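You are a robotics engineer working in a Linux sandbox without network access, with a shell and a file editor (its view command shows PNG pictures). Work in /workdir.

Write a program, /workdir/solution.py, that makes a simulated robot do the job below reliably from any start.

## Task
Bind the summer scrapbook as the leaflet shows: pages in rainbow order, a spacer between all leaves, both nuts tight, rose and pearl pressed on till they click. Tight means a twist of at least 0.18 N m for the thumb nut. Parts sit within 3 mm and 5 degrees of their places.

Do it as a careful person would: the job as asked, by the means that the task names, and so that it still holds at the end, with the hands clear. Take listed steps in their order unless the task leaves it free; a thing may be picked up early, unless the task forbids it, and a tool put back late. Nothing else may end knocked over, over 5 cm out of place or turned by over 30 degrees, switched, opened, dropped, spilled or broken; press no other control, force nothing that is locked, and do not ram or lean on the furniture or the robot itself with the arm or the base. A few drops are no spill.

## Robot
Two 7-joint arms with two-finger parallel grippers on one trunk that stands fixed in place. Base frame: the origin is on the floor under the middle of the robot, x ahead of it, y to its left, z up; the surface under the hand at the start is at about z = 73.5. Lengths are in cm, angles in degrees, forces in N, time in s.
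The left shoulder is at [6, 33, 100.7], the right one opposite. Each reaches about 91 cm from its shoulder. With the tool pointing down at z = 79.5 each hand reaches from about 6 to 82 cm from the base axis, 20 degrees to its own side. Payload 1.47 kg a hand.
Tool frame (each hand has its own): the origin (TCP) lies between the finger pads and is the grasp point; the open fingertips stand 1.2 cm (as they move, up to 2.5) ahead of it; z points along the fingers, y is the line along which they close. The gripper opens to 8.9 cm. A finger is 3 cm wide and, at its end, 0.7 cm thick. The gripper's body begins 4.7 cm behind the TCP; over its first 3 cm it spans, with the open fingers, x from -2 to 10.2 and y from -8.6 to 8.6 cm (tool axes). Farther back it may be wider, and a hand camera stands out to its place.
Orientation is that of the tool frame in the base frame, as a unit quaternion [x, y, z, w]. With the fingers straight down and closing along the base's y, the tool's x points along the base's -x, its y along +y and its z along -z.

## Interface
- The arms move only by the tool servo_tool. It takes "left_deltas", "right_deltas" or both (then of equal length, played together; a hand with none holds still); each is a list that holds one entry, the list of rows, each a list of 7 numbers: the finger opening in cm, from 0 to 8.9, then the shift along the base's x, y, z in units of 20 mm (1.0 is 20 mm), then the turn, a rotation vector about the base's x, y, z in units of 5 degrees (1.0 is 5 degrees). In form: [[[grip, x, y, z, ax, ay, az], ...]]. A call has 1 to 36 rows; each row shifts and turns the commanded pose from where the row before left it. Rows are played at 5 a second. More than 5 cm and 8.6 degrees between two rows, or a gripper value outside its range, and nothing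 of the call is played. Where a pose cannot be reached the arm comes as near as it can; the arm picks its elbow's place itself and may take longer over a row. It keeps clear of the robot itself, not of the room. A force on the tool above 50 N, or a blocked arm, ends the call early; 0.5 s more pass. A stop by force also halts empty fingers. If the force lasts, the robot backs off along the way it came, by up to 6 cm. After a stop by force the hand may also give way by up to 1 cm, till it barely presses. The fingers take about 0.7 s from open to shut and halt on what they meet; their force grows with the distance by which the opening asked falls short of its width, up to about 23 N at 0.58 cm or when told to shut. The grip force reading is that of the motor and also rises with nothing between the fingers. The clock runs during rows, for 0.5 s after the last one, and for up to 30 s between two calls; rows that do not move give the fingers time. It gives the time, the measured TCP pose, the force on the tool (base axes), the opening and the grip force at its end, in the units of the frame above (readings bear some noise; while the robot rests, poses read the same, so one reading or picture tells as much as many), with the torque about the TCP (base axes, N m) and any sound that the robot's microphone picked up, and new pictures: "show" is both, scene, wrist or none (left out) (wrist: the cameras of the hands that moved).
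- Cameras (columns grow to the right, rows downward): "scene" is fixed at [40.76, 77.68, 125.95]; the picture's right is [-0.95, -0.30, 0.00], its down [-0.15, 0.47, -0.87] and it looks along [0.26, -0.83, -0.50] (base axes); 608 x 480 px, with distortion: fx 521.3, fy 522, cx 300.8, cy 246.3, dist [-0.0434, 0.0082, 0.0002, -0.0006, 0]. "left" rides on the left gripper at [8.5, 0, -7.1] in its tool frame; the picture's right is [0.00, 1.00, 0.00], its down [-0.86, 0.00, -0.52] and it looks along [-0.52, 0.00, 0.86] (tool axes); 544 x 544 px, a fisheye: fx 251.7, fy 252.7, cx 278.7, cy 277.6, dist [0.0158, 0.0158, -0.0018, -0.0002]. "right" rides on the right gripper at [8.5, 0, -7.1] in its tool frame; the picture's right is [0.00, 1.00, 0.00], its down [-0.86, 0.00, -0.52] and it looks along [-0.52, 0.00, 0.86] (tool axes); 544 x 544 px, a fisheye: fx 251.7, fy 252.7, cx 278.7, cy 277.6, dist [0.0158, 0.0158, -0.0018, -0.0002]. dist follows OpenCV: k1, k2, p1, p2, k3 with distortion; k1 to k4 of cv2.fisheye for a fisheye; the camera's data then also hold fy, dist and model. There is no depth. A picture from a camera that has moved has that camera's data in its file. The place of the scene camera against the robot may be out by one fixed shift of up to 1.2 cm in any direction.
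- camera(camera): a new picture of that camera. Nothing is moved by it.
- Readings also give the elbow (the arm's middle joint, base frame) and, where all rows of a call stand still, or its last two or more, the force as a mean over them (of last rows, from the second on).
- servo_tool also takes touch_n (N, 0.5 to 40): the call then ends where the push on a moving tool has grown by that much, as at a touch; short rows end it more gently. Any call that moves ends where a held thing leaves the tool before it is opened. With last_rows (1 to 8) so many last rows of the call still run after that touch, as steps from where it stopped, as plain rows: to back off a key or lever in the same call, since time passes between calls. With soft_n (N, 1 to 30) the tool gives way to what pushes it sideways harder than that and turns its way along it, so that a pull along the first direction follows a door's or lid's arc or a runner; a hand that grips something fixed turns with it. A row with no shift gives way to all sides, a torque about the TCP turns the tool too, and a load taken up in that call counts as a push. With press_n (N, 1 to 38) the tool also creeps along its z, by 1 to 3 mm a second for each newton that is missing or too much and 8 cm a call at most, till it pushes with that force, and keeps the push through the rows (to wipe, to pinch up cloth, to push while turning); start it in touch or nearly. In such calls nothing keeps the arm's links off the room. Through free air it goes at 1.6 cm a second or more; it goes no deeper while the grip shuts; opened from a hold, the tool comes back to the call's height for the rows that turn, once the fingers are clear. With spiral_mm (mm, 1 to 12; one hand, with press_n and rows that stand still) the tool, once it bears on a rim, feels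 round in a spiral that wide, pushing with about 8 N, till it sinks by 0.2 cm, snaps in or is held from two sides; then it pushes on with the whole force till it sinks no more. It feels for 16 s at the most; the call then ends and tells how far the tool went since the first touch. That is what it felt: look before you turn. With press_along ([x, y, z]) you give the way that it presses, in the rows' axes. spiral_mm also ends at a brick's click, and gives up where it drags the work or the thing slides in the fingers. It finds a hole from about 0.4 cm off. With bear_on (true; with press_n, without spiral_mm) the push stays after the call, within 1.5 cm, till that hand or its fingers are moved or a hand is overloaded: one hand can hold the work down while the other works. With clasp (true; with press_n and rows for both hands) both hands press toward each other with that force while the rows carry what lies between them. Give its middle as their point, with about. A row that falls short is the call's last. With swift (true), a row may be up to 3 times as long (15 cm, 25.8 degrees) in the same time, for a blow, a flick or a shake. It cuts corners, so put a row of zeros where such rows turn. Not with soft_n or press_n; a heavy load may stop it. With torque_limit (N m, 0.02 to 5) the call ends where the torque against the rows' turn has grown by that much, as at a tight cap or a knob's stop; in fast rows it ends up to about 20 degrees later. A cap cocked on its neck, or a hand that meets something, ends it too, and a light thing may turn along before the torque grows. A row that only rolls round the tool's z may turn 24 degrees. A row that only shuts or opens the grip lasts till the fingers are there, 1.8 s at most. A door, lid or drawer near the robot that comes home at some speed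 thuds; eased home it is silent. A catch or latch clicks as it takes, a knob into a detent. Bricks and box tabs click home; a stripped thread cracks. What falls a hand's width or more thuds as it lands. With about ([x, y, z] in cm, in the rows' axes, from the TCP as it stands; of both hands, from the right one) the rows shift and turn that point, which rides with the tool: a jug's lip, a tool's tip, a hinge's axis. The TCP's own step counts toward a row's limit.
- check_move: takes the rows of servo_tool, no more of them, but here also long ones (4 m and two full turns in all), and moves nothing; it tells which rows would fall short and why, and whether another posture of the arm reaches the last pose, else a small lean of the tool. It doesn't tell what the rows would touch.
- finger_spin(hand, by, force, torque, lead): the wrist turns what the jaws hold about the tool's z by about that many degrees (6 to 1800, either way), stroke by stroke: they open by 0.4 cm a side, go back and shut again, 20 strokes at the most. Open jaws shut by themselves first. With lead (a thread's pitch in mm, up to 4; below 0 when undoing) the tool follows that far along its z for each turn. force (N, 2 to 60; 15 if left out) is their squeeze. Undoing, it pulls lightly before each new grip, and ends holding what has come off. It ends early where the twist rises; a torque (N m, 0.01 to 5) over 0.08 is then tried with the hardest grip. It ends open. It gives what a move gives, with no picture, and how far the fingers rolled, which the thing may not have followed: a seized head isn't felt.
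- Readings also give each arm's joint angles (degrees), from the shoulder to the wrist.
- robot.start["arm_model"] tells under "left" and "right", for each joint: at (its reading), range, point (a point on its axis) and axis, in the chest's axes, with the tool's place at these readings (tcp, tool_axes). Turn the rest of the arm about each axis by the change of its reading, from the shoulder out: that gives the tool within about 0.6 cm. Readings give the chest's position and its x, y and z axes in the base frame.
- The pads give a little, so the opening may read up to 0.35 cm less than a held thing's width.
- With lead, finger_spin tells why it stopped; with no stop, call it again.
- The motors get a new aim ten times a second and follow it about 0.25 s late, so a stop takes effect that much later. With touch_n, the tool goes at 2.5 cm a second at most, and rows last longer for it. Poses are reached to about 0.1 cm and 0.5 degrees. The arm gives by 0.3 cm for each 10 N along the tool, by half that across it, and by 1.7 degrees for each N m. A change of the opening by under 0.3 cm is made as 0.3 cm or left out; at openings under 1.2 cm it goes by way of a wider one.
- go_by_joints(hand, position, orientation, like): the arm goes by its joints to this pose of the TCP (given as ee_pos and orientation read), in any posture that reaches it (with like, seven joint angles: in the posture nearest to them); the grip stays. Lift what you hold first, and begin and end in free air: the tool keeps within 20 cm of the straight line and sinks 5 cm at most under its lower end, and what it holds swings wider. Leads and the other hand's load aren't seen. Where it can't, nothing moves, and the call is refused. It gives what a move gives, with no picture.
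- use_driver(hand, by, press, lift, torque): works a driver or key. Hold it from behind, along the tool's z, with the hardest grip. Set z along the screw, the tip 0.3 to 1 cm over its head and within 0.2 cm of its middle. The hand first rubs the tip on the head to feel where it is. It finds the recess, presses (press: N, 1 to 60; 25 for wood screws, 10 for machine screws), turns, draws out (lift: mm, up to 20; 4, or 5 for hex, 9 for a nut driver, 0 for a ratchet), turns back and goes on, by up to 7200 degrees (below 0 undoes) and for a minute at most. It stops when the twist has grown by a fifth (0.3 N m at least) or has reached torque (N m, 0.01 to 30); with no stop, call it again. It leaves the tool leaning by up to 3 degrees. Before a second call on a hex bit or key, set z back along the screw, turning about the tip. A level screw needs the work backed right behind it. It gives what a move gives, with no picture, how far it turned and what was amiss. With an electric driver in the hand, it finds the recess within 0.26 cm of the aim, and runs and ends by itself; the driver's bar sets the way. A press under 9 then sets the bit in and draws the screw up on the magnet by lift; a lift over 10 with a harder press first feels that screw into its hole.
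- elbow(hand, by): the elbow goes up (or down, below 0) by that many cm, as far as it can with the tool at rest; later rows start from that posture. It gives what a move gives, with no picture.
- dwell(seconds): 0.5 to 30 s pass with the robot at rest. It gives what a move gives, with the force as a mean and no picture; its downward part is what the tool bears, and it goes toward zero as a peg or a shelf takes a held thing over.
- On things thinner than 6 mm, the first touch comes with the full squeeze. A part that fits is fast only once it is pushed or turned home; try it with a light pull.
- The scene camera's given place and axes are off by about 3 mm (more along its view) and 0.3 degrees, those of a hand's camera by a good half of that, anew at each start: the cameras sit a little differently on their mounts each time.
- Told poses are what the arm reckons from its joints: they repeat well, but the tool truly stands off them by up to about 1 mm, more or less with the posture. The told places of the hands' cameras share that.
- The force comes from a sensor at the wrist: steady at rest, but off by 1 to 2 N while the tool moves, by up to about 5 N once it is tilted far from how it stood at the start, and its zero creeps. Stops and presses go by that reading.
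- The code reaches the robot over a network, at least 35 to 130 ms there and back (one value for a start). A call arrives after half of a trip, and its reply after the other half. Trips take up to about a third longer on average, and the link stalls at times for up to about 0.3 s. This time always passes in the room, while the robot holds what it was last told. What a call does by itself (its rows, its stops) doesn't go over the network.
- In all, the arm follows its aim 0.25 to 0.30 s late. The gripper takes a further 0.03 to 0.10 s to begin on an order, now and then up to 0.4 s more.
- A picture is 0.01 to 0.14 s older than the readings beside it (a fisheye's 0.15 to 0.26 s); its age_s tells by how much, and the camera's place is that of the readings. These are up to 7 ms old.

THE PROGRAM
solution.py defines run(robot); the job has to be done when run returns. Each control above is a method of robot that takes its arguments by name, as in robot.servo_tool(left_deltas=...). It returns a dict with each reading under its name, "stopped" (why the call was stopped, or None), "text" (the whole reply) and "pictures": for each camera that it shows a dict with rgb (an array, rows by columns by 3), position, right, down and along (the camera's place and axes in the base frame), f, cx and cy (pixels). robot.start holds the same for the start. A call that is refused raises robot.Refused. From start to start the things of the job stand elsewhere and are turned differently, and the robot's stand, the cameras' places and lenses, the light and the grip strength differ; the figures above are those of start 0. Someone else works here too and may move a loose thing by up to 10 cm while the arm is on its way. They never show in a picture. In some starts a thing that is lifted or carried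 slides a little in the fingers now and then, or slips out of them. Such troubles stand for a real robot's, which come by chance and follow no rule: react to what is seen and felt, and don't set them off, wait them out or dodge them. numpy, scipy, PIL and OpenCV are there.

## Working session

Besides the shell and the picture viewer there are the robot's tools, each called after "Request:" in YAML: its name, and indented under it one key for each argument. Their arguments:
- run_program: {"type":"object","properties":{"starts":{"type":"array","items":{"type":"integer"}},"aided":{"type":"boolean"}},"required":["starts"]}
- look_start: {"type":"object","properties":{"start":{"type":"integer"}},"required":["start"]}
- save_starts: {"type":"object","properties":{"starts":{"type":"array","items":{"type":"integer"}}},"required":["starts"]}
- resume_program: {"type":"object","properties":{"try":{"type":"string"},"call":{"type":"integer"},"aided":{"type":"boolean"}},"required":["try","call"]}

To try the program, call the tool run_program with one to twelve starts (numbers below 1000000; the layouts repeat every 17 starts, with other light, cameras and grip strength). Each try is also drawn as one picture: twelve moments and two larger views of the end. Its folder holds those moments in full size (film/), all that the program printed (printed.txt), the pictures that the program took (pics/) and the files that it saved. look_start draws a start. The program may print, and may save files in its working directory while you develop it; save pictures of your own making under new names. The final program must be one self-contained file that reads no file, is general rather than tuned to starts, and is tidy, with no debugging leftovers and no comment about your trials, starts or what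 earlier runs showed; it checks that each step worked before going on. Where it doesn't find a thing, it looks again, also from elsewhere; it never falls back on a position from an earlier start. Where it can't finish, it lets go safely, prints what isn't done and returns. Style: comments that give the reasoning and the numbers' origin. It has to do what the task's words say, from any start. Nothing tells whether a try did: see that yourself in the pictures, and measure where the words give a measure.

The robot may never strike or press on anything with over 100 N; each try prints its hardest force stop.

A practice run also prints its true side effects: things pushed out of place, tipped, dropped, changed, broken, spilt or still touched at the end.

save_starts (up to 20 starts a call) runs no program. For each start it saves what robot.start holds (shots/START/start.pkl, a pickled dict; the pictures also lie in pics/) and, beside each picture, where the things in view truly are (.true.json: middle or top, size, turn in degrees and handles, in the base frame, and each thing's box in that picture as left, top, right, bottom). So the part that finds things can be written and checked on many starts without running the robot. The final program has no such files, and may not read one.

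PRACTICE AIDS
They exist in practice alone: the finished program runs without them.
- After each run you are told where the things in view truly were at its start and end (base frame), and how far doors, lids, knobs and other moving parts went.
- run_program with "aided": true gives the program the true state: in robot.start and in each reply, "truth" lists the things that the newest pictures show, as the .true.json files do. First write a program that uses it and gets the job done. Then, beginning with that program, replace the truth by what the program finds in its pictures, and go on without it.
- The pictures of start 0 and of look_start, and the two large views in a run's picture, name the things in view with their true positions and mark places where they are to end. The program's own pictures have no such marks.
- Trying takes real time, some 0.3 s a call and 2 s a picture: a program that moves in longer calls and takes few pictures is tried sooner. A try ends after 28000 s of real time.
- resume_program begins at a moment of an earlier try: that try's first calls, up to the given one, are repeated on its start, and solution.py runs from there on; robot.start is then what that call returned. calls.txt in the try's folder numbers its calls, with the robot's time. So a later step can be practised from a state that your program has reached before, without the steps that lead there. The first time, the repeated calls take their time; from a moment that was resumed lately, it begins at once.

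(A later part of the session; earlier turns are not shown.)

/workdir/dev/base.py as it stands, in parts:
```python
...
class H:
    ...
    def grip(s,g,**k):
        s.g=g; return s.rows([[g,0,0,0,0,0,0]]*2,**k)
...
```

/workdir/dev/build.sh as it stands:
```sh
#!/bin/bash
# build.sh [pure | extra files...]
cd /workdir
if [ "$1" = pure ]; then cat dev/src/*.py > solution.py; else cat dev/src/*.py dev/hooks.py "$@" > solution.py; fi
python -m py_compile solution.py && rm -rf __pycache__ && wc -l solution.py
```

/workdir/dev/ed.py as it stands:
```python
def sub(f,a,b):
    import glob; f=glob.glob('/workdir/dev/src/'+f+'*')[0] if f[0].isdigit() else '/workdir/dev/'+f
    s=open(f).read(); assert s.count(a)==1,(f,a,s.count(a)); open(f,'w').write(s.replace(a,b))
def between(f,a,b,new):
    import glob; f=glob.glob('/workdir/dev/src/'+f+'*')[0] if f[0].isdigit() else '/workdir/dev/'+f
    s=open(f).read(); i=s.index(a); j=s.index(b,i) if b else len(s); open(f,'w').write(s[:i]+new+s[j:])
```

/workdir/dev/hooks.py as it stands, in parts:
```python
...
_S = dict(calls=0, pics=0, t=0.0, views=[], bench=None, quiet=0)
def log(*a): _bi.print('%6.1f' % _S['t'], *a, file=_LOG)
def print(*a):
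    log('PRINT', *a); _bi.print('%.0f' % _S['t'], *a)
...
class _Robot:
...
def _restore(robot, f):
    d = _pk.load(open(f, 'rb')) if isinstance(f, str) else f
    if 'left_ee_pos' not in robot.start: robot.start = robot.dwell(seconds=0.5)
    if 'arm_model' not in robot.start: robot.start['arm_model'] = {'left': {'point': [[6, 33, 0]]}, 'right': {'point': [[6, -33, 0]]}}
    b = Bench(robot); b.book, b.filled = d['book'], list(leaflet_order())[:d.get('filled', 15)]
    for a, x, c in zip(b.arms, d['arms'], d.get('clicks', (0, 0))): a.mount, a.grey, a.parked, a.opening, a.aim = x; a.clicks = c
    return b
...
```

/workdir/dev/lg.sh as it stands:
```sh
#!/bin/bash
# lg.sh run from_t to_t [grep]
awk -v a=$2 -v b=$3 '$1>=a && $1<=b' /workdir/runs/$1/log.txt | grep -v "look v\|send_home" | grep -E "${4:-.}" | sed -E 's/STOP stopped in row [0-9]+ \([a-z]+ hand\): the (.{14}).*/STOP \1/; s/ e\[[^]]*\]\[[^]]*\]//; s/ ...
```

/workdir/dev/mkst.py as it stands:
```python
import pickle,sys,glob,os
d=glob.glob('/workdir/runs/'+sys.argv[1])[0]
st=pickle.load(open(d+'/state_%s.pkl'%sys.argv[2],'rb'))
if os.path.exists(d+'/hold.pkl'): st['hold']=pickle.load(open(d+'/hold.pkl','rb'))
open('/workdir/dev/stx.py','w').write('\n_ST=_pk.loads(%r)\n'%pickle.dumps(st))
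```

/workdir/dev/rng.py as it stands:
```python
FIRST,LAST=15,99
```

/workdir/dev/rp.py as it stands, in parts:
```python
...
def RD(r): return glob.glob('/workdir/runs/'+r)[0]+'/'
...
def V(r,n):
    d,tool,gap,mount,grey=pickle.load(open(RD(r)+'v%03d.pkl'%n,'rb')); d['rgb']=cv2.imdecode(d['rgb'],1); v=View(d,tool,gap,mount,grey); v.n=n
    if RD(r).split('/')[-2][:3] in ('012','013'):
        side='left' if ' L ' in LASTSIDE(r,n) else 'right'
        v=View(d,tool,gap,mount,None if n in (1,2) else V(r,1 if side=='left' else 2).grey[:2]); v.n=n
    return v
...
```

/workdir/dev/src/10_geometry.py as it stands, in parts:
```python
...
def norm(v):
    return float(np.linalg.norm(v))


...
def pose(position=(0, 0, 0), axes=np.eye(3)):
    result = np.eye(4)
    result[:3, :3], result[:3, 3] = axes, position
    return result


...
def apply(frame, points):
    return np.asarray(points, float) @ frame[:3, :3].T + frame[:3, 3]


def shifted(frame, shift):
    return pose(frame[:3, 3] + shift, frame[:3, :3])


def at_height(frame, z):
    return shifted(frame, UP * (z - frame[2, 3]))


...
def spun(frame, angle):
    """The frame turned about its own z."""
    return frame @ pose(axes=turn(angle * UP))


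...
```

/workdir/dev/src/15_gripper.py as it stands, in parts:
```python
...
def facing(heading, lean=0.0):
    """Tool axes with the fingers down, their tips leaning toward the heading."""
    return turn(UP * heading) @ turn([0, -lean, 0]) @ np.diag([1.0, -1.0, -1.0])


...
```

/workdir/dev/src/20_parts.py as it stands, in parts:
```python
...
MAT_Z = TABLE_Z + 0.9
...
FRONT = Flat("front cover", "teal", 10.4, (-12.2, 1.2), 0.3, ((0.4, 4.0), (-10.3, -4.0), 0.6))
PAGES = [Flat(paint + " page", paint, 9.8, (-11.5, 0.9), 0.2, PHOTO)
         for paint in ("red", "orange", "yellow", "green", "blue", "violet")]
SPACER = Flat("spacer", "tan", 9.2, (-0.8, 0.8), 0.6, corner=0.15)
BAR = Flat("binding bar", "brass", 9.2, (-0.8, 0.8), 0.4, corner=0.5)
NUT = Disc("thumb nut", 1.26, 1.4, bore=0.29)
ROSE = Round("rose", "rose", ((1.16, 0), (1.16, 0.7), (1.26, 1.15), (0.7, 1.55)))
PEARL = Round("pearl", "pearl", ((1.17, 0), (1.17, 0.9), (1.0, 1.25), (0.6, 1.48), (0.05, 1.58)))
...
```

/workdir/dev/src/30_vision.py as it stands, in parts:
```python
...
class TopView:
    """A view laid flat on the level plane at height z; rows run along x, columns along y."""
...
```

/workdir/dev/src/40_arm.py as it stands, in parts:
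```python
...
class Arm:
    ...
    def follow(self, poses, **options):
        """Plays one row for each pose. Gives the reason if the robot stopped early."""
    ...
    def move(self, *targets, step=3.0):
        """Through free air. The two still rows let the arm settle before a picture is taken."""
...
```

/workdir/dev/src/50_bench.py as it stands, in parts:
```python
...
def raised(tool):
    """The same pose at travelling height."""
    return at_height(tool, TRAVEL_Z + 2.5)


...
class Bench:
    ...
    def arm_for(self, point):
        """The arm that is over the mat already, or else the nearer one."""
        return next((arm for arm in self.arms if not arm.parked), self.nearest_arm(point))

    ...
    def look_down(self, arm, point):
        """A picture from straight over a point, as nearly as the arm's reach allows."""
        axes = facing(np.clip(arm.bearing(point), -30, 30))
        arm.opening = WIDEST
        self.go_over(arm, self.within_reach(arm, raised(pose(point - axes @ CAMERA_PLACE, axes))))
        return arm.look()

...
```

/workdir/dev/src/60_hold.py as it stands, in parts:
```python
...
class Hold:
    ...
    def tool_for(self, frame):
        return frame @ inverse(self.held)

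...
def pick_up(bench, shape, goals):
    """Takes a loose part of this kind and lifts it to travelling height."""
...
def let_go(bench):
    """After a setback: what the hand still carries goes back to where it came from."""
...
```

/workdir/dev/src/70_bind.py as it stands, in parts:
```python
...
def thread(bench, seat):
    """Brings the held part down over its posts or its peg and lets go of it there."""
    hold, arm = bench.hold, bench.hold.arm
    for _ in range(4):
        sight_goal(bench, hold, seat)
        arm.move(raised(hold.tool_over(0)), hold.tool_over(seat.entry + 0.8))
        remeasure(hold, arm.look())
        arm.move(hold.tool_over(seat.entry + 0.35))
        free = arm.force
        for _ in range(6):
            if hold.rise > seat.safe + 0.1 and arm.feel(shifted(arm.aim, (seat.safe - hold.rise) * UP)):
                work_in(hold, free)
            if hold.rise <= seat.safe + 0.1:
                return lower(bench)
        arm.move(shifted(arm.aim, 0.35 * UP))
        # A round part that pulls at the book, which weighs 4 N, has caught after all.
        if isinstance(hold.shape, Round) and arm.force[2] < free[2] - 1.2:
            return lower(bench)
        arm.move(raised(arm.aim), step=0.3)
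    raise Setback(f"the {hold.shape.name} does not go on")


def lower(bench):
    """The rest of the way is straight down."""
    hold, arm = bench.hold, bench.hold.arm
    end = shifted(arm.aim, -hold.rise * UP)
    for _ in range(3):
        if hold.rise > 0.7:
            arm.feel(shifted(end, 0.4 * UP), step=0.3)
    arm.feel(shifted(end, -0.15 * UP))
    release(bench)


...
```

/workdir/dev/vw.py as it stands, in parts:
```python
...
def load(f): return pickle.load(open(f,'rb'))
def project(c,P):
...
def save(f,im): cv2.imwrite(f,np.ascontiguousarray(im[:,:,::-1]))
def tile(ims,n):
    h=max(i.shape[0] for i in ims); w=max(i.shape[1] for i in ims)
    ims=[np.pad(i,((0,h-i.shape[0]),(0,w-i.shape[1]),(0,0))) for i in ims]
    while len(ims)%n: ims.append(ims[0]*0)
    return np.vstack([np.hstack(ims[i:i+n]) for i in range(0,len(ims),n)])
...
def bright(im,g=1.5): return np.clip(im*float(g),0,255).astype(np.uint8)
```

```bash
cd /workdir/dev && sed -i 's/    for _ in range(4):\n        sight_goal/XX/' src/70_bind.py && python - <<'E'
from ed import *
sub('70','''    for _ in range(4):
        sight_goal''','''    for _ in range(3):
        sight_goal''')
sub('70','for _ in range(6):','for _ in range(5):')
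E
W=175 ./lg.sh 025_start39 1285 1362 "fit|PRINT|hold|pick_up" | grep -v "move<" | head -24; echo; W=175 ./lg.sh 025_start48 1285 1303 "fit|PRINT|hold"; echo; W=175 ./lg.sh 025_start44 790 807 "fit|PRINT|hold|spot"
```

```text
1285.1 hold pearl right lean -15 w 2.34 cost 23.0 [-0.56 -0.32 3.05] rv[7.5 -13. ] yaw -150.0 0.1s
1288.0 fit223 pearl recognise<inspect [109] [80.83 -38.63 73.17] rv[-0. -0.] yaw -0.0 d [0.27 0.18 -0.62] [-0. 0. -0.] sup 0.98 weak 0.98 vis 1.00 paint 0.90 0.05
1288.0 hold pearl right lean -15 w 2.34 cost 34.0 [-0.56 -0.32 3.05] rv[7.5 -13. ] yaw -150.0 0.2s
1297.4 #657 R feel<pick_up [80.31 -38.98 78.7 ] rv[7.5 -12.9] yaw -150.0 F [-0.4, -0.1, 0.8] Tz 0.03 gap 3.4 0.1 
1297.4 fit224 pearl pick_up<put_on [110] [80.76 -38.69 73.56] rv[-0. 0.] yaw -0.0 d [-0.07 -0.05 0.06] [-0. 0. -0.] sup 0.58 weak 0.58 vis 1.00 paint 0.01 0.01
1300.9 #659 R pick_up<put_on [80.27 -38.98 77.15] rv[7.5 -12.9] yaw -150.0 F [-0.5, -0.2, 0.7] Tz 0.01 gap 3.4 0.0 STOP force on the t
1300.9 PRINT the fingers do not get down beside the pearl
1322.3 hold pearl right lean -15 w 2.34 cost 32.6 [-0.56 -0.32 3.05] rv[7.5 -13. ] yaw -150.0 0.1s
1326.1 fit225 pearl recognise<inspect [115] [80.83 -38.73 73.04] rv[0. -0.] yaw -0.0 d [-0.43 -0.4 0.23] [0. -0. -0.] sup 1.00 weak 1.00 vis 1.00 paint 0.88 0.04
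1326.1 hold pearl right lean -15 w 2.34 cost 34.1 [-0.56 -0.32 3.05] rv[7.5 -13. ] yaw -150.0 0.2s
1335.4 #675 R feel<pick_up [80.27 -39.06 78.75] rv[7.5 -13.1] yaw -149.8 F [-0.2, -0.2, 0.4] Tz 0.02 gap 3.4 0.0 
1335.4 fit226 pearl pick_up<put_on [116] [80.85 -38.72 73.53] rv[-0. 0.] yaw -0.0 d [0. -0. 0.03] [-0. 0. -0.] sup 0.59 weak 0.59 vis 1.00 paint 0.00 0.01
1338.9 #677 R pick_up<put_on [80.24 -39.06 77.18] rv[7.6 -13.1] yaw -149.8 F [-0.1, -0.2, 0.5] Tz 0.02 gap 3.4 0.1 STOP force on the t
1338.9 PRINT the fingers do not get down beside the pearl
1338.9 hold pearl right lean -9 w 2.34 cost 11.5 [-0.34 -0.19 2.95] rv[4.5 -7.8] yaw -150.0 0.1s
1344.6 fit227 pearl recognise<inspect [117] [79.84 -36.9 76.65] rv[-0. 0.] yaw 0.0 d [-0.08 -0.05 0.04] [0. -0. 0.] sup 0.30 weak 0.30 vis 1.00 paint 0.06 0.18
1346.0 fit228 pearl recognise<inspect [118] [80.88 -38.69 73.2 ] rv[-0. -0.] yaw 0.0 d [0. 0.02 -0.24] [0. 0. 0.] sup 1.00 weak 1.00 vis 1.00 paint 0.89 0.05
1346.0 hold pearl right lean -15 w 2.34 cost 34.4 [-0.56 -0.32 3.05] rv[7.5 -13. ] yaw -150.0 0.2s
1355.3 #683 R feel<pick_up [80.3 -38.96 78.67] rv[7.3 -12.8] yaw -150.1 F [-0.2, -0.1, 0.3] Tz 0.02 gap 3.48 0.0 
1355.3 fit229 pearl pick_up<put_on [119] [80.9 -38.58 73.37] rv[-0. 0.] yaw 0.0 d [0.01 0.11 -0.13] [-0. 0. -0.] sup 0.61 weak 0.61 vis 1.00 paint 0.00 0.01
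1359.0 #685 R pick_up<put_on [80.3 -39.01 77.14] rv[7.3 -12.8] yaw -150.1 F [-0.6, -0.2, 1.1] Tz 0.02 gap 3.48 0.0 STOP force on the t
1359.0 PRINT the fingers do not get down beside the pearl

1289.7 hold rose right lean -12 w 2.52 cost 14.9 [-0.45 0.26 2.99] rv[-6. -10.4] yaw 150.0 0.1s
1292.8 fit230 rose recognise<inspect [118] [80.23 -33.04 74.23] rv[0. -0.] yaw 0.0 d [0.05 -0.05 0.15] [0. -0. 0.] sup 0.81 weak 0.81 vis 1.00 paint 0.84 0.00
1292.8 hold rose right lean -9 w 2.52 cost 41.9 [-0.34 0.19 2.94] rv[-4.5 -7.8] yaw 150.0 0.2s
1301.8 fit231 rose pick_up<put_on [119] [80.51 -33.14 74.36] rv[-0. 0.] yaw -0.0 d [0.28 -0.11 -0.04] [-0. 0. -0.] sup 0.29 weak 0.29 vis 1.00 paint 0.34 0.08
1301.8 fit232 rose pick_up<put_on [119] [81.16 -33.67 72.77] rv[-0. 0.] yaw -0.0 d [0.93 -0.63 -1.63] [-0. 0. -0.] sup 0.62 weak 0.62 vis 1.00 paint 0.75 0.00
1301.8 PRINT the rose has moved
1301.8 hold rose right lean -9 w 2.52 cost 14.3 [-0.34 0.19 2.94] rv[-4.5 -7.8] yaw 150.0 0.1s

 790.9 fit213 thumb nut recognise<inspect [108] [67.97 6.75 79.24] rv[-0. -0.] yaw 0.0 d [0.26 -0.06 -0.1 ] [0. 0. 0.] sup 0.26 weak 0.23 vis 1.00 paint 0.00 0.01
 790.9 PRINT the thumb nut is not where it was seen
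 790.9 hold thumb nut right lean 3 w 2.52 cost 3.8 [-0.03 -0.13 2.81] rv[2.9 -0.8] yaw 75.0 0.1s
 799.0 fit214 thumb nut recognise<inspect [109] [67.92 2.36 73.17] rv[0. -0.] yaw 0.0 d [-0.05 0.02 -0.22] [-0. -0. 0.] sup 0.61 weak 0.60 vis 1.00 paint 0.41 0.00
 799.0 hold thumb nut right lean 3 w 2.52 cost 3.8 [-0.03 -0.13 2.81] rv[2.9 -0.8] yaw 75.0 0.2s
 805.5 fit215 thumb nut pick_up<put_on [110] [68.06 2.79 75.04] rv[-0. -0.] yaw 0.0 d [0.14 0.43 0.64] [-0. -0. 0.] sup 0.34 weak 0.33 vis 1.00 paint 0.09 0.07
 805.5 fit216 thumb nut pick_up<put_on [110] [68.27 3.16 75.63] rv[-0. 0.] yaw 0.0 d [0.35 0.8 1.23] [-0. 0. 0.] sup 0.31 weak 0.20 vis 1.00 paint 0.09 0.05
 805.5 PRINT the thumb nut has moved
 805.5 hold thumb nut right lean 3 w 2.52 cost 3.8 [-0.03 -0.13 2.81] rv[2.9 -0.8] yaw 75.0 0.2s
```

```bash
cd /workdir/dev && cat >> rp.py <<'E'
def crop(view,point,half,size=300,gain=1.2):
    c=view.project(np.array([point],float))[0]; h=half*view.lens['f']/norm(view.camera[:3,3]-point); k=size/2/h
    M=np.array([[k,0,size/2-k*c[0]],[0,k,size/2-k*c[1]]]); return vw.bright(cv2.warpAffine(np.asarray(view.lens['rgb']),M,(size,size),flags=cv2.INTER_CUBIC),gain)
def tiles(ims,n,out='a'): vw.save('/workdir/tmp/%s.png'%out,vw.tile(ims,n))
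E
python - <<'E'
from rp import *
tiles([crop(V('025_start39',109),[80.8,-38.7,74.2],6),crop(V('025_start39',110),[80.8,-38.7,74.2],5),crop(V('025_start48',118),[80.3,-33,74.7],4),crop(V('025_start48',119),[80.3,-33,74.7],4),
crop(V('025_start44',109),[67.7,2.3,75.7],4),crop(V('025_start44',110),[67.7,2.3,75.7],4),crop(V('025_start45',76),[62,-11.5,78.8],14),crop(V('025_start45',79),[62,-11.5,78.8],12)],4)
E
```

```text
(no output)
```

View /workdir/tmp/a.png

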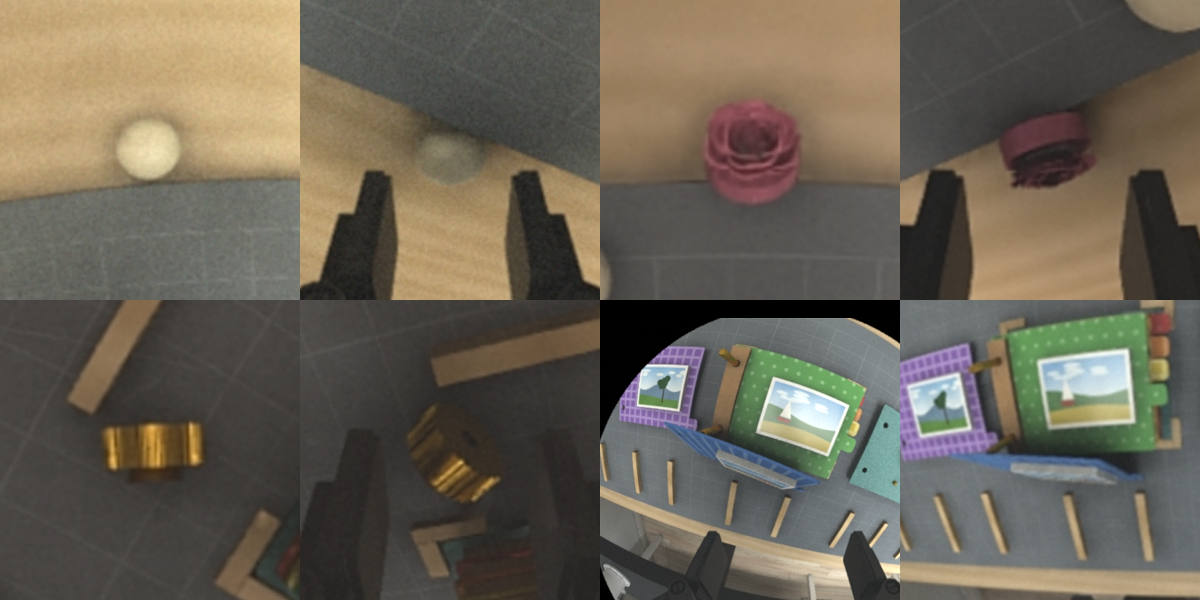

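```bash
cd /workdir && ls shots/14 shots/14/pics 2>/dev/null | tr '\n' ' '; python - <<'E'
import json,glob
f=glob.glob('/workdir/shots/14/pics/*scene*.true.json')
if f:
    d=json.load(open(f[0])); d=d if isinstance(d,list) else d.get('things',d)
    for t in d:
        if any(k in str(t)[:60] for k in ('rose','leaflet','nut','front')): print(str(t)[:420])
E
cd dev; python - <<'E'
from rp import *
ims=[]
for r,n in (('025_start39',0),('025_start39',2)):
    v=V(r,n); t=TopView(v,[75,-5],30,73.5,cell=0.1); im=np.clip(t.rgb*90,0,255).astype(np.uint8)[::-1,::-1].copy()
    for k in range(0,601,100):
        cv2.putText(im,str(105-k//10),(0,min(k+10,598)),0,.4,(255,255,0)); cv2.putText(im,str(25-k//10),(min(k,575),598),0,.4,(255,255,0))
    ims.append(im)
tiles(ims,2)
E
```

```text
shots/14: pics start.pkl  shots/14/pics: 000_left.json 000_left.png 000_left.true.json 000_right.json 000_right.png 000_right.true.json 000_scene.json 000_scene.png 000_scene.true.json {'name': 'scrapbook front cover', 'centre': [66.3, -25.0, 75.9], 'size': [13.4, 10.4, 1.3], 'yaw': -90.0, 'tilt': 0, 'foot_top_z': [75.3, 76.6], 'box': [292, 296, 394, 355]}
{'name': 'thumb nut', 'centre': [76.5, 21.5, 75.1], 'size': [2.6, 2.6, 1.4], 'yaw': -90.0, 'tilt': 0, 'foot_top_z': [74.4, 75.8], 'box': [297, 213, 308, 221]}
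```

View /workdir/tmp/a.png

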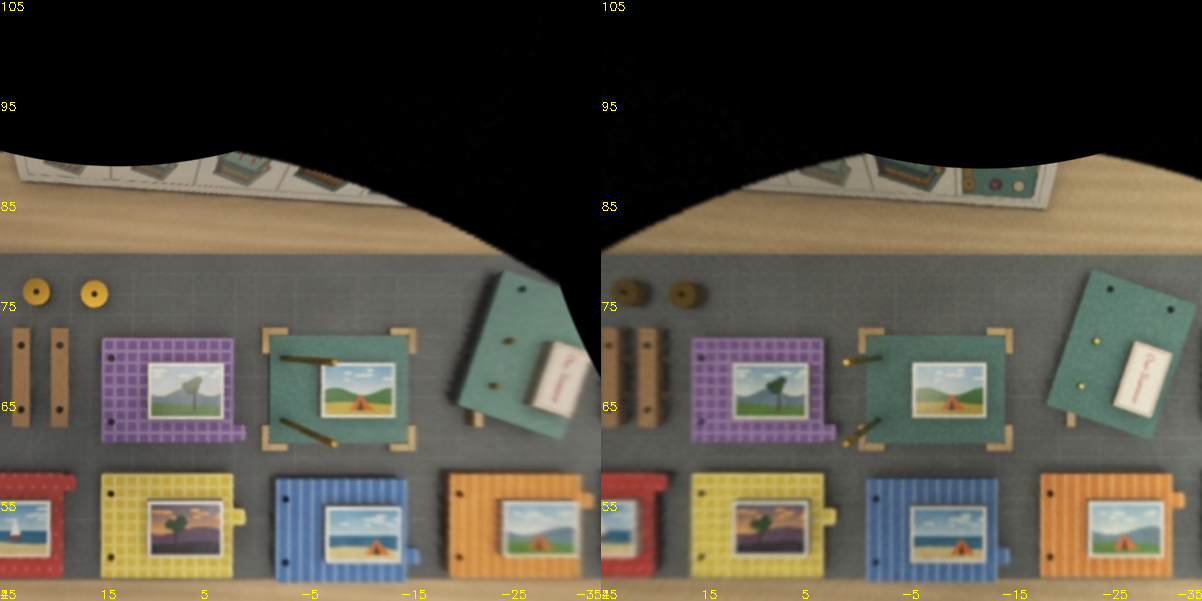

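```bash
cd /workdir/dev; python - <<'E'
from rp import *
ims=[]
for d in sorted(glob.glob('/workdir/runs/025_*')+glob.glob('/workdir/runs/013_*')):
    r=d.split('/')[-1]; 
    if not glob.glob(d+'/state_*'): continue
    book=pickle.load(open(sorted(glob.glob(d+'/state_*'))[0],'rb'))['book']; c=book[:3,3]
    a=[TopView(V(r,n),c+[18,3,0],35,73.5,cell=0.2) for n in range(4)]
    w=[t.shown*np.exp(-np.linalg.norm(t.points[...,:2]-V(r,n).camera[:2,3],axis=-1)/3) for n,t in enumerate(a)]
    im=np.take_along_axis(np.array([t.rgb for t in a]),np.argmax(w,0)[None,...,None],0)[0]
    im=np.clip(im*90,0,255).astype(np.uint8)[::-1,::-1][135:215].copy(); cv2.putText(im,r[-2:],(0,76),0,.4,(255,255,0))
    for y in (-26,35): cv2.line(im,(int((38-y)*5),0),(int((38-y)*5),80),(255,0,0))
    cv2.line(im,(0,55),(350,55),(0,255,0)); ims.append(im)
tiles(ims,3)
E
python mkst.py 025_start39 10; cat > x9.py <<'E'

def _views(bench,c,tag,shape):
    arm=bench.arm_for(c); ns=[]
    for d in ((0,0),(0,9),(-9,0),(0,-9),(7,0)):
        ns.append(bench.look_down(arm,c+[*d,0]).n)
    tr=[t for t in _S.get('truth',[]) if shape.name.split()[-1] in t['name']]
    tr=sorted(tr,key=lambda t:norm(np.array(t['centre'])-c))[:2]
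    log('DROP',tag,shape.name,ns,c,[(t['centre'],t['tilt'],t['yaw']) for t in tr])
def _drop(bench,shape,where,lean=0,heading=None):
    for k in range(3):
        try: pick_up(bench,shape,[bench.book@pose((0,0,5)),spun(bench.book@pose((0,0,5)),180)][:1 if shape.block else 2]); break
        except Setback as e: print(e); let_go(bench)
    h=bench.hold
    if not h: return
    arm=h.arm; t=raised(h.tool_for(shifted(h.goal,[*where,0])))
    if lean: t=pose(t[:3,3],facing(heading,lean))
    arm.move(shifted(t,[0,4,0])); arm.opening=h.width+1.5; arm.follow([shifted(t,[0,2,0]),t,t]); bench.hold=None
    c=apply(t@h.held,shape.middle); c[2]=MAT_Z+2
    bench.leads[shape]=[s for s in bench.leads[shape]]
    _views(bench,c,where,shape)
def run(robot):
    r0=robot; robot=_Robot(robot); bench=_restore(robot,_ST); _S['step']=9
    cam=r0.camera
    class R2(_Robot):
        def camera(s,**k):
            r=cam(**k); _S['truth']=r.get('truth',[]); return r
    for a in bench.arms: a.robot=R2(r0)
    _drop(bench,NUT,(-12,22),40,0)
    _drop(bench,NUT,(-12,10))
    _drop(bench,ROSE,(-12,-20),45,20)
    _drop(bench,PEARL,(-12,-30),45,-20)
    _drop(bench,SPACER,(-7,-7))
    _drop(bench,SPACER,(1,-14))
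    _drop(bench,BAR,(-6.5,1))
    _drop(bench,PAGES[5],(4,7))
    _drop(bench,FRONT,(2,-4))
E
./build.sh dev/stx.py dev/x9.py
```

```text
1473 solution.py
```

View /workdir/tmp/a.png

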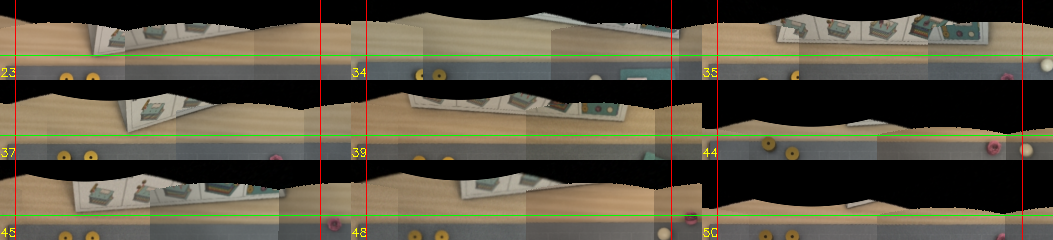

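Request:
resume_program:
  try: "025_start39"
  call: 258
  aided: true

```text
start 39: the program crashed; ended at 806 s after 198 calls; force stops 0; side effects: al page purple is still touched; picture: runs/028_start39/film.png
truly, at the start (base frame, cm): spacer strip middle [67.5, 29.1, 75.5], turned -90.0 degrees; scrapbook page middle [53.5, 23.6, 75.7], turned -90.0 degrees; spacer strip middle [67.5, 25.5, 75.5], turned -90.0 degrees; scrapbook page middle [53.5, -25.4, 75.7], turned -90.0 degrees; spacer strip middle [67.5, 21.9, 75.5], turned -90.0 degrees; scrapbook page middle [53.5, 7.6, 75.7], turned -90.0 degrees; spacer strip middle [67.5, 18.3, 75.5], turned -90.0 degrees; scrapbook page middle [53.5, -41.4, 75.7], turned -90.0 degrees; spacer strip middle [67.5, -38.9, 75.5], turned -90.0 degrees; scrapbook page middle [53.0, -8.9, 75.7], turned -90.0 degrees; spacer strip middle [67.5, -42.5, 75.5], turned -90.0 degrees; scrapbook page middle [66.3, 7.6, 75.7], turned -90.0 degrees; spacer strip middle [67.5, -46.1, 75.5], turned -90.0 degrees; scrapbook front cover middle [69.7, -26.1, 75.9], turned 161.0 degrees; binding bar middle [67.5, -35.3, 75.4], turned -90.0 degrees; thumb nut middle [75.5, 20.5, 75.1], turned -22.0 degrees
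truly, at the end (base frame, cm): spacer strip middle [66.3, -2.9, 75.1], turned -91.0 degrees; scrapbook page middle [66.3, -8.8, 75.8], turned -91.0 degrees; spacer strip middle [66.3, -2.9, 75.9], turned -91.0 degrees; scrapbook page middle [66.3, -8.8, 76.6], turned -90.0 degrees; spacer strip middle [66.3, -2.9, 76.7], turned -90.0 degrees; scrapbook page middle [66.3, -8.8, 77.4], turned -90.0 degrees; spacer strip middle [66.3, -2.9, 77.5], turned -90.0 degrees; scrapbook page middle [66.3, -8.9, 78.2], turned -90.0 degrees; spacer strip middle [66.3, -3.0, 78.3], turned -90.0 degrees; scrapbook page middle [66.3, -8.8, 79.0], turned -90.0 degrees; spacer strip middle [59.1, -6.2, 77.4], turned -91.0 degrees; scrapbook page middle [68.1, 4.9, 84.2], turned -95.0 degrees; spacer strip middle [67.3, -12.9, 79.7], turned -90.0 degrees; scrapbook front cover middle [69.7, -26.1, 75.9], turned 161.0 degrees; binding bar middle [59.7, 1.2, 74.6], turned -97.0 degrees; thumb nut middle [56.5, 22.9, 75.1], turned -8.0 degrees
608 the pearl is not where it was seen
637 the pearl has moved
666 the pearl may have leaned on the mat's edge and was stood upright
754 the violet page is not where it was seen
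Traceback (most recent call last):
  File "solution.py", line 1472, in run
    _drop(bench,PAGES[5],(4,7))
    ~~~~~^^^^^^^^^^^^^^^^^^^^^^
  File "solution.py", line 1454, in _drop
    arm.move(shifted(t,[0,4,0])); arm.opening=h.width+1.5; arm.follow([shifted(t,[0,2,0]),t,t]); bench.hold=None
                                                           ~~~~~~~~~~^^^^^^^^^^^^^^^^^^^^^^^^^^
  File "solution.py", line 715, in follow
    self.reply = self.robot.servo_tool(**{self.side + "_deltas": [rows]}, **options)
                 ~~~~~~~~~~~~~~~~~~~~~^^^^^^^^^^^^^^^^^^^^^^^^^^^^^^^^^^^^^^^^^^^^^^
  File "solution.py", line 1365, in w
    r = getattr(s._r, name)(**k)
Refused: row 1 steps farther than a row can; nothing moved
```

```bash
cd /workdir/dev; grep DROP ../runs/028_start39/log.txt | cut -c1-220; python - <<'E'
from rp import *
import re
ims=[]
for l in open(RD('028*')+'log.txt'):
    if 'DROP' in l:
        ns=eval(re.search(r'\[\d+(, \d+)+\]',l)[0]); m=re.search(r'\[\(\[(.*?)\]',l)
        c=np.array(eval(m[1])) if m else np.array([float(x) for x in re.findall(r'\[([^,\]]*)\]',l)[0].split()])
        half=2.5 if any(k in l for k in ('nut','rose','pearl')) and m else 8
        ims+=[crop(V('028*',n),c,half,170) for n in ns]
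tiles(ims,5)
E
```

```text
 540.1 DROP (-12, 22) thumb nut [6, 7, 8, 9, 10] [55.66 19.12 76.4 ] [([56.5, 22.9, 75.1], 0, -8.0)]
 569.0 DROP (-12, 10) thumb nut [14, 15, 16, 17, 18] [54.31  7.11 76.4 ] [([56.5, 22.9, 75.1], 0, -8.0)]
 605.6 DROP (-12, -20) rose [21, 22, 23, 24, 25] [ 55.59 -22.3   76.4 ] []
 694.6 DROP (-7, -7) spacer [37, 38, 39, 40, 41] [59.31 -9.89 76.4 ] [([59.1, -6.2, 77.4], 37, -91.0), ([66.3, -2.9, 76.7], 0, -90.0)]
 721.4 DROP (1, -14) spacer [44, 45, 46, 47, 48] [ 67.31 -16.89  76.4 ] [([67.3, -12.9, 79.7], 0, -90.0), ([59.1, -6.2, 77.4], 37, -91.0)]
 750.5 DROP (-6.5, 1) binding bar [51, 52, 53, 54, 55] [59.81 -1.89 76.4 ] [([59.7, 1.3, 74.8], 17, -94.0)]
```

View /workdir/tmp/a.png

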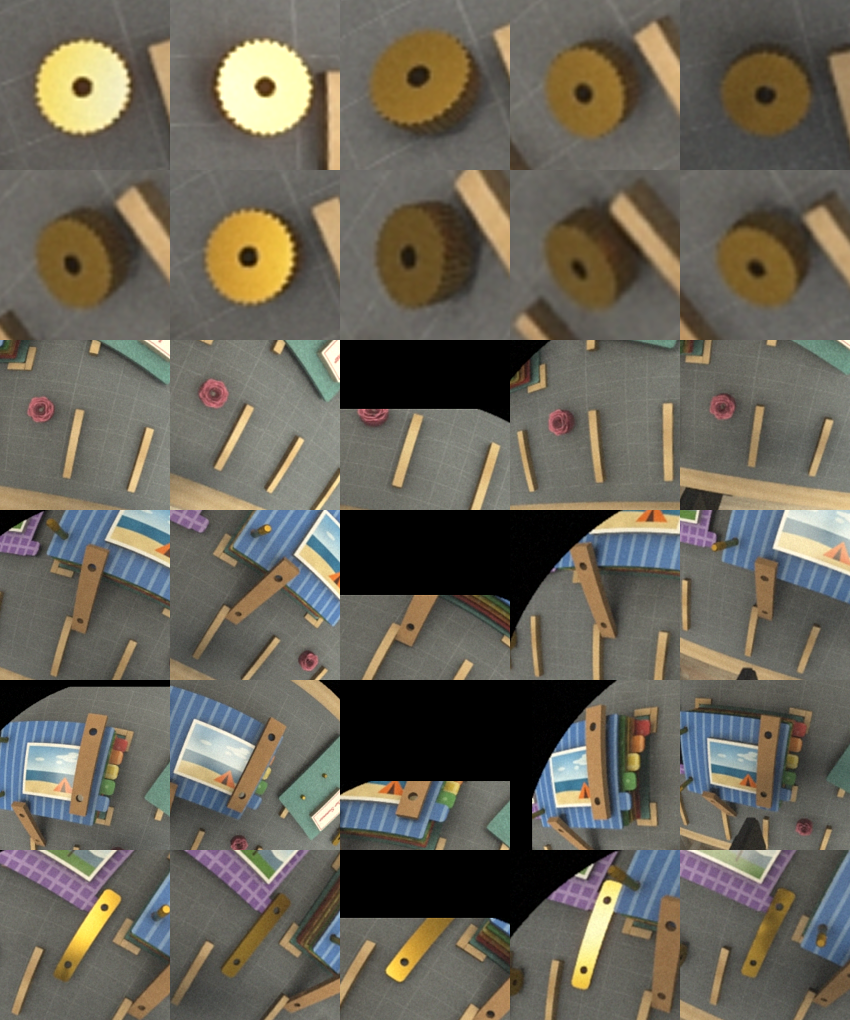

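```bash
cd /workdir/dev; python - <<'E'
s=open('x9.py').read()
s=s.replace("((0,0),(0,9),(-9,0),(0,-9),(7,0))","((0,0),(2,10),(2,-10),(9,0))")
s=s[:s.index('def _drop')]+'''
def _drop(bench,shape,where,lean=0,yaw=0):
    global Hold
    H=Hold
    class Hold(H):
        def __init__(s,arm,shape,spot,heading,width,l,slide):
            H.__init__(s,arm,shape,spot,heading,width,l,slide)
            if lean: s.cost=abs(l+21)
    for k in range(4):
        try: pick_up(bench,shape,[bench.book@pose((0,0,5)),spun(bench.book@pose((0,0,5)),180)][:1 if shape.block else 2] if not lean else [spun(pose((55,0,80)),a) for a in range(0,360,30)]); break
        except Setback as e: print(e); let_go(bench)
    Hold=H; h=bench.hold
    if not h: return
    arm=h.arm; t=raised(h.tool_for(shifted(h.goal,[*where,0])))
    if lean:
        t=pose([*where,MAT_Z+14],facing(yaw,lean+h.lean)); arm.move(t); t=at_height(t,MAT_Z+(6.5 if lean>100 else 4)); arm.move(t); arm.grip(h.width+1.5); arm.move(at_height(t,MAT_Z+14))
    else:
        arm.move(shifted(t,[0,2,0])); arm.opening=h.width+1.5; arm.follow([shifted(arm.aim,[0,-2,0])]*3)
    bench.hold=None; bench.leads.pop(shape) if shape is not NUT else 0
    c=apply(t@h.held,shape.middle); c[2]=MAT_Z+2
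    _views(bench,c,where,shape)
def run(robot):
    r0=robot; robot=_Robot(robot); bench=_restore(robot,_ST); _S['step']=9
    cam=r0.camera
    class R2(_Robot):
        def camera(s,**k):
            r=cam(**k); _S['truth']=r.get('truth',[]); return r
    for a in bench.arms: a.robot=R2(r0)
    for j in JOBS: 
        try: _drop(bench,*j)
        except Setback as e: print(e)
'''
open('x9.py','w').write(s)
E
echo "JOBS=[(NUT,(61,19),118,-10),(NUT,(61,29),85,0),(ROSE,(60,-25),118,10),(PEARL,(62,-34),118,0),(PAGES[5],(4,7)),(FRONT,(1,-5))]" > rng.py; ./build.sh dev/stx.py dev/rng.py dev/x9.py
```

```text
1477 solution.py
```

Request:
resume_program:
  try: "025_start39"
  call: 258
  aided: true

```text
start 39: the program crashed; ended at 572 s after 49 calls; force stops 1, the hardest at 90 N; side effects: none; picture: runs/029_start39/film.png
truly, at the start (base frame, cm): spacer strip middle [67.5, 29.1, 75.5], turned -90.0 degrees; scrapbook page middle [53.5, 23.6, 75.7], turned -90.0 degrees; spacer strip middle [67.5, 25.5, 75.5], turned -90.0 degrees; scrapbook page middle [53.5, -25.4, 75.7], turned -90.0 degrees; spacer strip middle [67.5, 21.9, 75.5], turned -90.0 degrees; scrapbook page middle [53.5, 7.6, 75.7], turned -90.0 degrees; spacer strip middle [67.5, 18.3, 75.5], turned -90.0 degrees; scrapbook page middle [53.5, -41.4, 75.7], turned -90.0 degrees; spacer strip middle [67.5, -38.9, 75.5], turned -90.0 degrees; scrapbook page middle [53.0, -8.9, 75.7], turned -90.0 degrees; spacer strip middle [67.5, -42.5, 75.5], turned -90.0 degrees; scrapbook page middle [66.3, 7.6, 75.7], turned -90.0 degrees; spacer strip middle [67.5, -46.1, 75.5], turned -90.0 degrees; scrapbook front cover middle [69.7, -26.1, 75.9], turned 161.0 degrees; binding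 bar middle [67.5, -35.3, 75.4], turned -90.0 degrees; thumb nut middle [75.5, 20.5, 75.1], turned -22.0 degrees
truly, at the end (base frame, cm): spacer strip middle [66.3, -2.9, 75.1], turned -91.0 degrees; scrapbook page middle [66.3, -8.8, 75.8], turned -91.0 degrees; spacer strip middle [66.3, -2.9, 75.9], turned -91.0 degrees; scrapbook page middle [66.3, -8.8, 76.6], turned -90.0 degrees; spacer strip middle [66.3, -2.9, 76.7], turned -90.0 degrees; scrapbook page middle [66.3, -8.8, 77.4], turned -90.0 degrees; spacer strip middle [66.3, -2.9, 77.5], turned -90.0 degrees; scrapbook page middle [66.3, -8.9, 78.2], turned -90.0 degrees; spacer strip middle [66.3, -3.0, 78.3], turned -90.0 degrees; scrapbook page middle [66.3, -8.8, 79.0], turned -90.0 degrees; spacer strip middle [67.5, -42.5, 75.5], turned -90.0 degrees; scrapbook page middle [66.3, 7.6, 75.7], turned -90.0 degrees; spacer strip middle [67.5, -46.1, 75.5], turned -90.0 degrees; scrapbook front cover middle [69.7, -26.1, 75.9], turned 161.0 degrees; binding bar middle [67.5, -35.3, 75.4], turned -90.0 degrees; thumb nut middle [65.3, 19.5, 75.5], turned -87.0 degrees
530 the left hand was stopped: stopped in row 7 (left hand): the held thing left the tool; the commanded pose is now the measured one
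561 the left hand was stopped: stopped in row 3 (left hand): the force on the tool passed its limit at 90 N (the readings are from after the stop); the commanded pose is now the measured one
Traceback (most recent call last):
  File "solution.py", line 1476, in run
    try: _drop(bench,*j)
         ~~~~~^^^^^^^^^^
  File "solution.py", line 1456, in _drop
    try: pick_up(bench,shape,[bench.book@pose((0,0,5)),spun(bench.book@pose((0,0,5)),180)][:1 if shape.block else 2] if not lean else [spun(pose((55,0,80)),a) for a in range(0,360,30)]); break
         ~~~~~~~^^^^^^^^^^^^^^^^^^^^^^^^^^^^^^^^^^^^^^^^^^^^^^^^^^^^^^^^^^^^^^^^^^^^^^^^^^^^^^^^^^^^^^^^^^^^^^^^^^^^^^^^^^^^^^^^^^^^^^^^^^^^^^^^^^^^^^^^^^^^^^^^^^^^^^^^^^^^^^^^^^^^^^^^^
  File "solution.py", line 1045, in pick_up
    arm.follow(arm.way([shifted(tool, clear), tool], 0.15), touch_n=3)
    ~~~~~~~~~~^^^^^^^^^^^^^^^^^^^^^^^^^^^^^^^^^^^^^^^^^^^^^^^^^^^^^^^^
  File "solution.py", line 715, in follow
    self.reply = self.robot.servo_tool(**{self.side + "_deltas": [rows]}, **options)
                 ~~~~~~~~~~~~~~~~~~~~~^^^^^^^^^^^^^^^^^^^^^^^^^^^^^^^^^^^^^^^^^^^^^^
  File "solution.py", line 1365, in w
    r = getattr(s._r, name)(**k)
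Refused: row 1 steps farther than a row can; nothing moved
```

```bash
cd /workdir/dev; W=190 ./lg.sh 029_start39 518 600 | cut -c1-190 | head -48 | grep -v "spot\|look_down\|go_over"; tail -4 ../runs/029_start39/calls.txt | cut -c1-400
```

```text
 522.4 #14 L feel<pick_up [75.41 21.34 79.47] rv[-20.8 0.1] yaw 89.9 F [-0.1, -0.3, -0.4] Tz 0.03 gap 3.56 0.0 
 522.4 fit2 thumb nut pick_up<_drop [6] [75.48 20.29 74.25] rv[-0. -0.] yaw 0.0 d [0.01 -0.19 -0.15] [-0. -0. -0.] sup 1.00 weak 1.00 vis 1.00 paint 0.71 0.19
 526.2 #15 L pick_up<_drop [75.44 21.35 77.51] rv[-20.8 0.1] yaw 89.9 F [-0.3, -0.4, 0.1] Tz 0.03 gap 3.56 0.1 
 527.9 #16 L grip<pick_up [75.44 21.36 77.51] rv[-20.8 0.1] yaw 89.9 F [-0.2, -0.6, 0.3] Tz 0.02 gap 2.52 26.9 
 529.8 #17 L move<pick_up [75.47 21.39 86.78] rv[-20.7 0.2] yaw 90.0 F [0.0, -0.3, -0.2] Tz 0.02 gap 1.68 0.1 STOP held thing lef
 529.8 PRINT the left hand was stopped: stopped in row 7 (left hand): the held thing left the tool; the commanded pose is now the measured one
 529.8 RELEASE thumb nut [20.46 20.52 3.67 0.16 -0.04 120.06] [0. -0.3 -0.2]
 531.1 #18 L grip<release [75.47 21.38 86.81] rv[-20.7 0.2] yaw 90.0 F [0.0, -0.4, -0.1] Tz 0.02 gap 3.08 0.0 
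 532.5 #19 L move<release [75.41 21.41 87.78] rv[-20.7 0.2] yaw 90.0 F [-0.1, -0.3, -0.1] Tz 0.01 gap 3.08 0.1 
 532.5 hold thumb nut left lean -21 w 2.52 cost 1.8 [-0.23 -0.86 3.11] rv[20.3 -5.4] yaw -105.0 0.1s
 536.4 fit3 thumb nut recognise<inspect [7] [75.63 20.65 74.1 ] rv[-0. -0.] yaw 0.0 d [-0.05 -0.44 0.65] [0. 0. -0.] sup 1.00 weak 1.00 vis 1.00 paint 0.68 0.00
 536.4 hold thumb nut left lean -21 w 2.52 cost 1.7 [0. 0.89 3.11] rv[-21. 0.] yaw 90.0 0.1s
 544.1 #22 L feel<pick_up [75.61 21.49 79.52] rv[-20.8 -0. ] yaw 89.7 F [-0.2, -0.6, -0.4] Tz 0.03 gap 3.64 0.0 
 544.1 fit4 thumb nut pick_up<_drop [8] [75.67 20.46 74.25] rv[0. -0.] yaw -0.0 d [0.04 -0.2 -0.15] [0. -0. -0.] sup 1.00 weak 1.00 vis 1.00 paint 0.70 0.20
 547.8 #23 L pick_up<_drop [75.68 21.54 77.53] rv[-20.8 -0. ] yaw 89.7 F [0.0, -0.3, -0.1] Tz 0.02 gap 3.64 0.0 
 549.8 #24 L grip<pick_up [75.68 21.54 77.56] rv[-21.3 0.2] yaw 89.9 F [0.0, -0.3, -0.5] Tz 0.02 gap 2.52 27.4 
 551.8 #25 L move<pick_up [75.66 21.57 86.75] rv[-21.3 0.2] yaw 89.9 F [0.1, -0.5, -0.6] Tz 0.01 gap 2.52 27.2 
 556.7 #26 L move<_drop [60.99 18.95 88.38] rv[14. 81.8] yaw 170.5 F [0.3, -0.5, -0.4] Tz 0.11 gap 2.52 27.5 
 558.3 #27 L move<_drop [61.11 18.89 81.61] rv[15.7 84.2] yaw 168.3 F [-0.4, 0.8, 19.4] Tz -0.02 gap 2.52 27.4 
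 559.5 #28 L move<_drop [61.07 18.93 81.66] rv[15.1 83.9] yaw 170.9 F [2.9, 1.2, 35.0] Tz -0.18 gap 2.52 27.0 
 560.7 #29 L move<_drop [61.14 19.23 81.45] rv[14.6 85.2] yaw 167.2 F [2.2, -4.6, -0.3] Tz 0.39 gap 2.52 27.1 STOP force on the t
 560.7 PRINT the left hand was stopped: stopped in row 3 (left hand): the force on the tool passed its limit at 90 N (the readings are from after the stop); the commanded pose is now the mea
 560.7 hold thumb nut left lean -21 w 2.52 cost 1.8 [-0.45 -0.77 3.11] rv[18.2 -10.5] yaw -120.0 0.1s
 566.1 fit5 thumb nut recognise<inspect [9] [75.3 15.02 74.39] rv[-0. 0.] yaw -0.0 d [0.27 0.5 -1.76] [0. 0. -0.] sup 1.00 weak 1.00 vis 1.00 paint 0.68 0.00
 566.1 hold thumb nut left lean -21 w 2.52 cost 1.8 [0. 0.89 3.11] rv[-21. 0.] yaw 90.0 0.1s
 570.1 #36 L feel<pick_up [65.98 17.13 86.98] rv[-2.3 -12.7] yaw -10.2 F [0.2, 0.0, -0.4] Tz 0.02 gap 3.64 0.0 {'stops so far': '1, the hardest at 90 N'} OUT-OF-REACH
 570.1 fit6 thumb nut pick_up<_drop [10] [75.31 15.1 74.01] rv[-0. 0.] yaw 0.0 d [0.01 0.09 -0.39] [-0. 0. -0.] sup 1.00 weak 1.00 vis 1.00 paint 0.69 0.00
 571.8 #37 L pick_up<_drop [66.01 17.2 86.59] rv[-3.1 -12.2] yaw -6.5 F [-0.3, -0.6, -0.1] Tz 0.04 gap 3.64 0.1 {'stops so far': '1, the hardest at 90 N'} OUT-OF-REACH
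303 569.3 s servo_tool
304 570.1 s servo_tool
305 570.2 s camera
306 571.8 s servo_tool
```

```bash
cd /workdir/dev; python - <<'E'
import re,glob,numpy as np
for d in sorted(glob.glob('/workdir/runs/025_*')):
    n=0;mx=0
    for l in open(d+'/log.txt'):
        m=re.search(r' e\[(.*?)\]\[(.*?)\]',l)
        if m and 'STOP' not in l:
            e=np.linalg.norm([float(x) for x in m[1].split()]); a=np.linalg.norm([float(x) for x in m[2].split()])
            if e>0.3 or a>2 or 'OUT-OF' in l: print(d[-2:],l.split()[0],*l.split()[2:4],round(e,2),round(a,1),'OUT' in l,end=' | ')
    print()
E
```

```text
34 1238.7 R move<press_home 0.83 0.2 False | 34 1286.3 R move<press_home 0.84 0.3 False | 
35 1410.3 R move<press_home 0.95 0.3 False | 35 1473.0 R move<press_home 0.96 0.3 False | 
37 1267.1 R move<press_home 0.81 0.3 False | 37 1398.1 R move<press_home 0.8 0.1 False | 
39 1283.9 R move<press_home 0.75 0.1 False | 



50 1348.4 R move<press_home 0.95 0.6 False | 50 1392.8 R move<press_home 0.38 0.1 False | 
```

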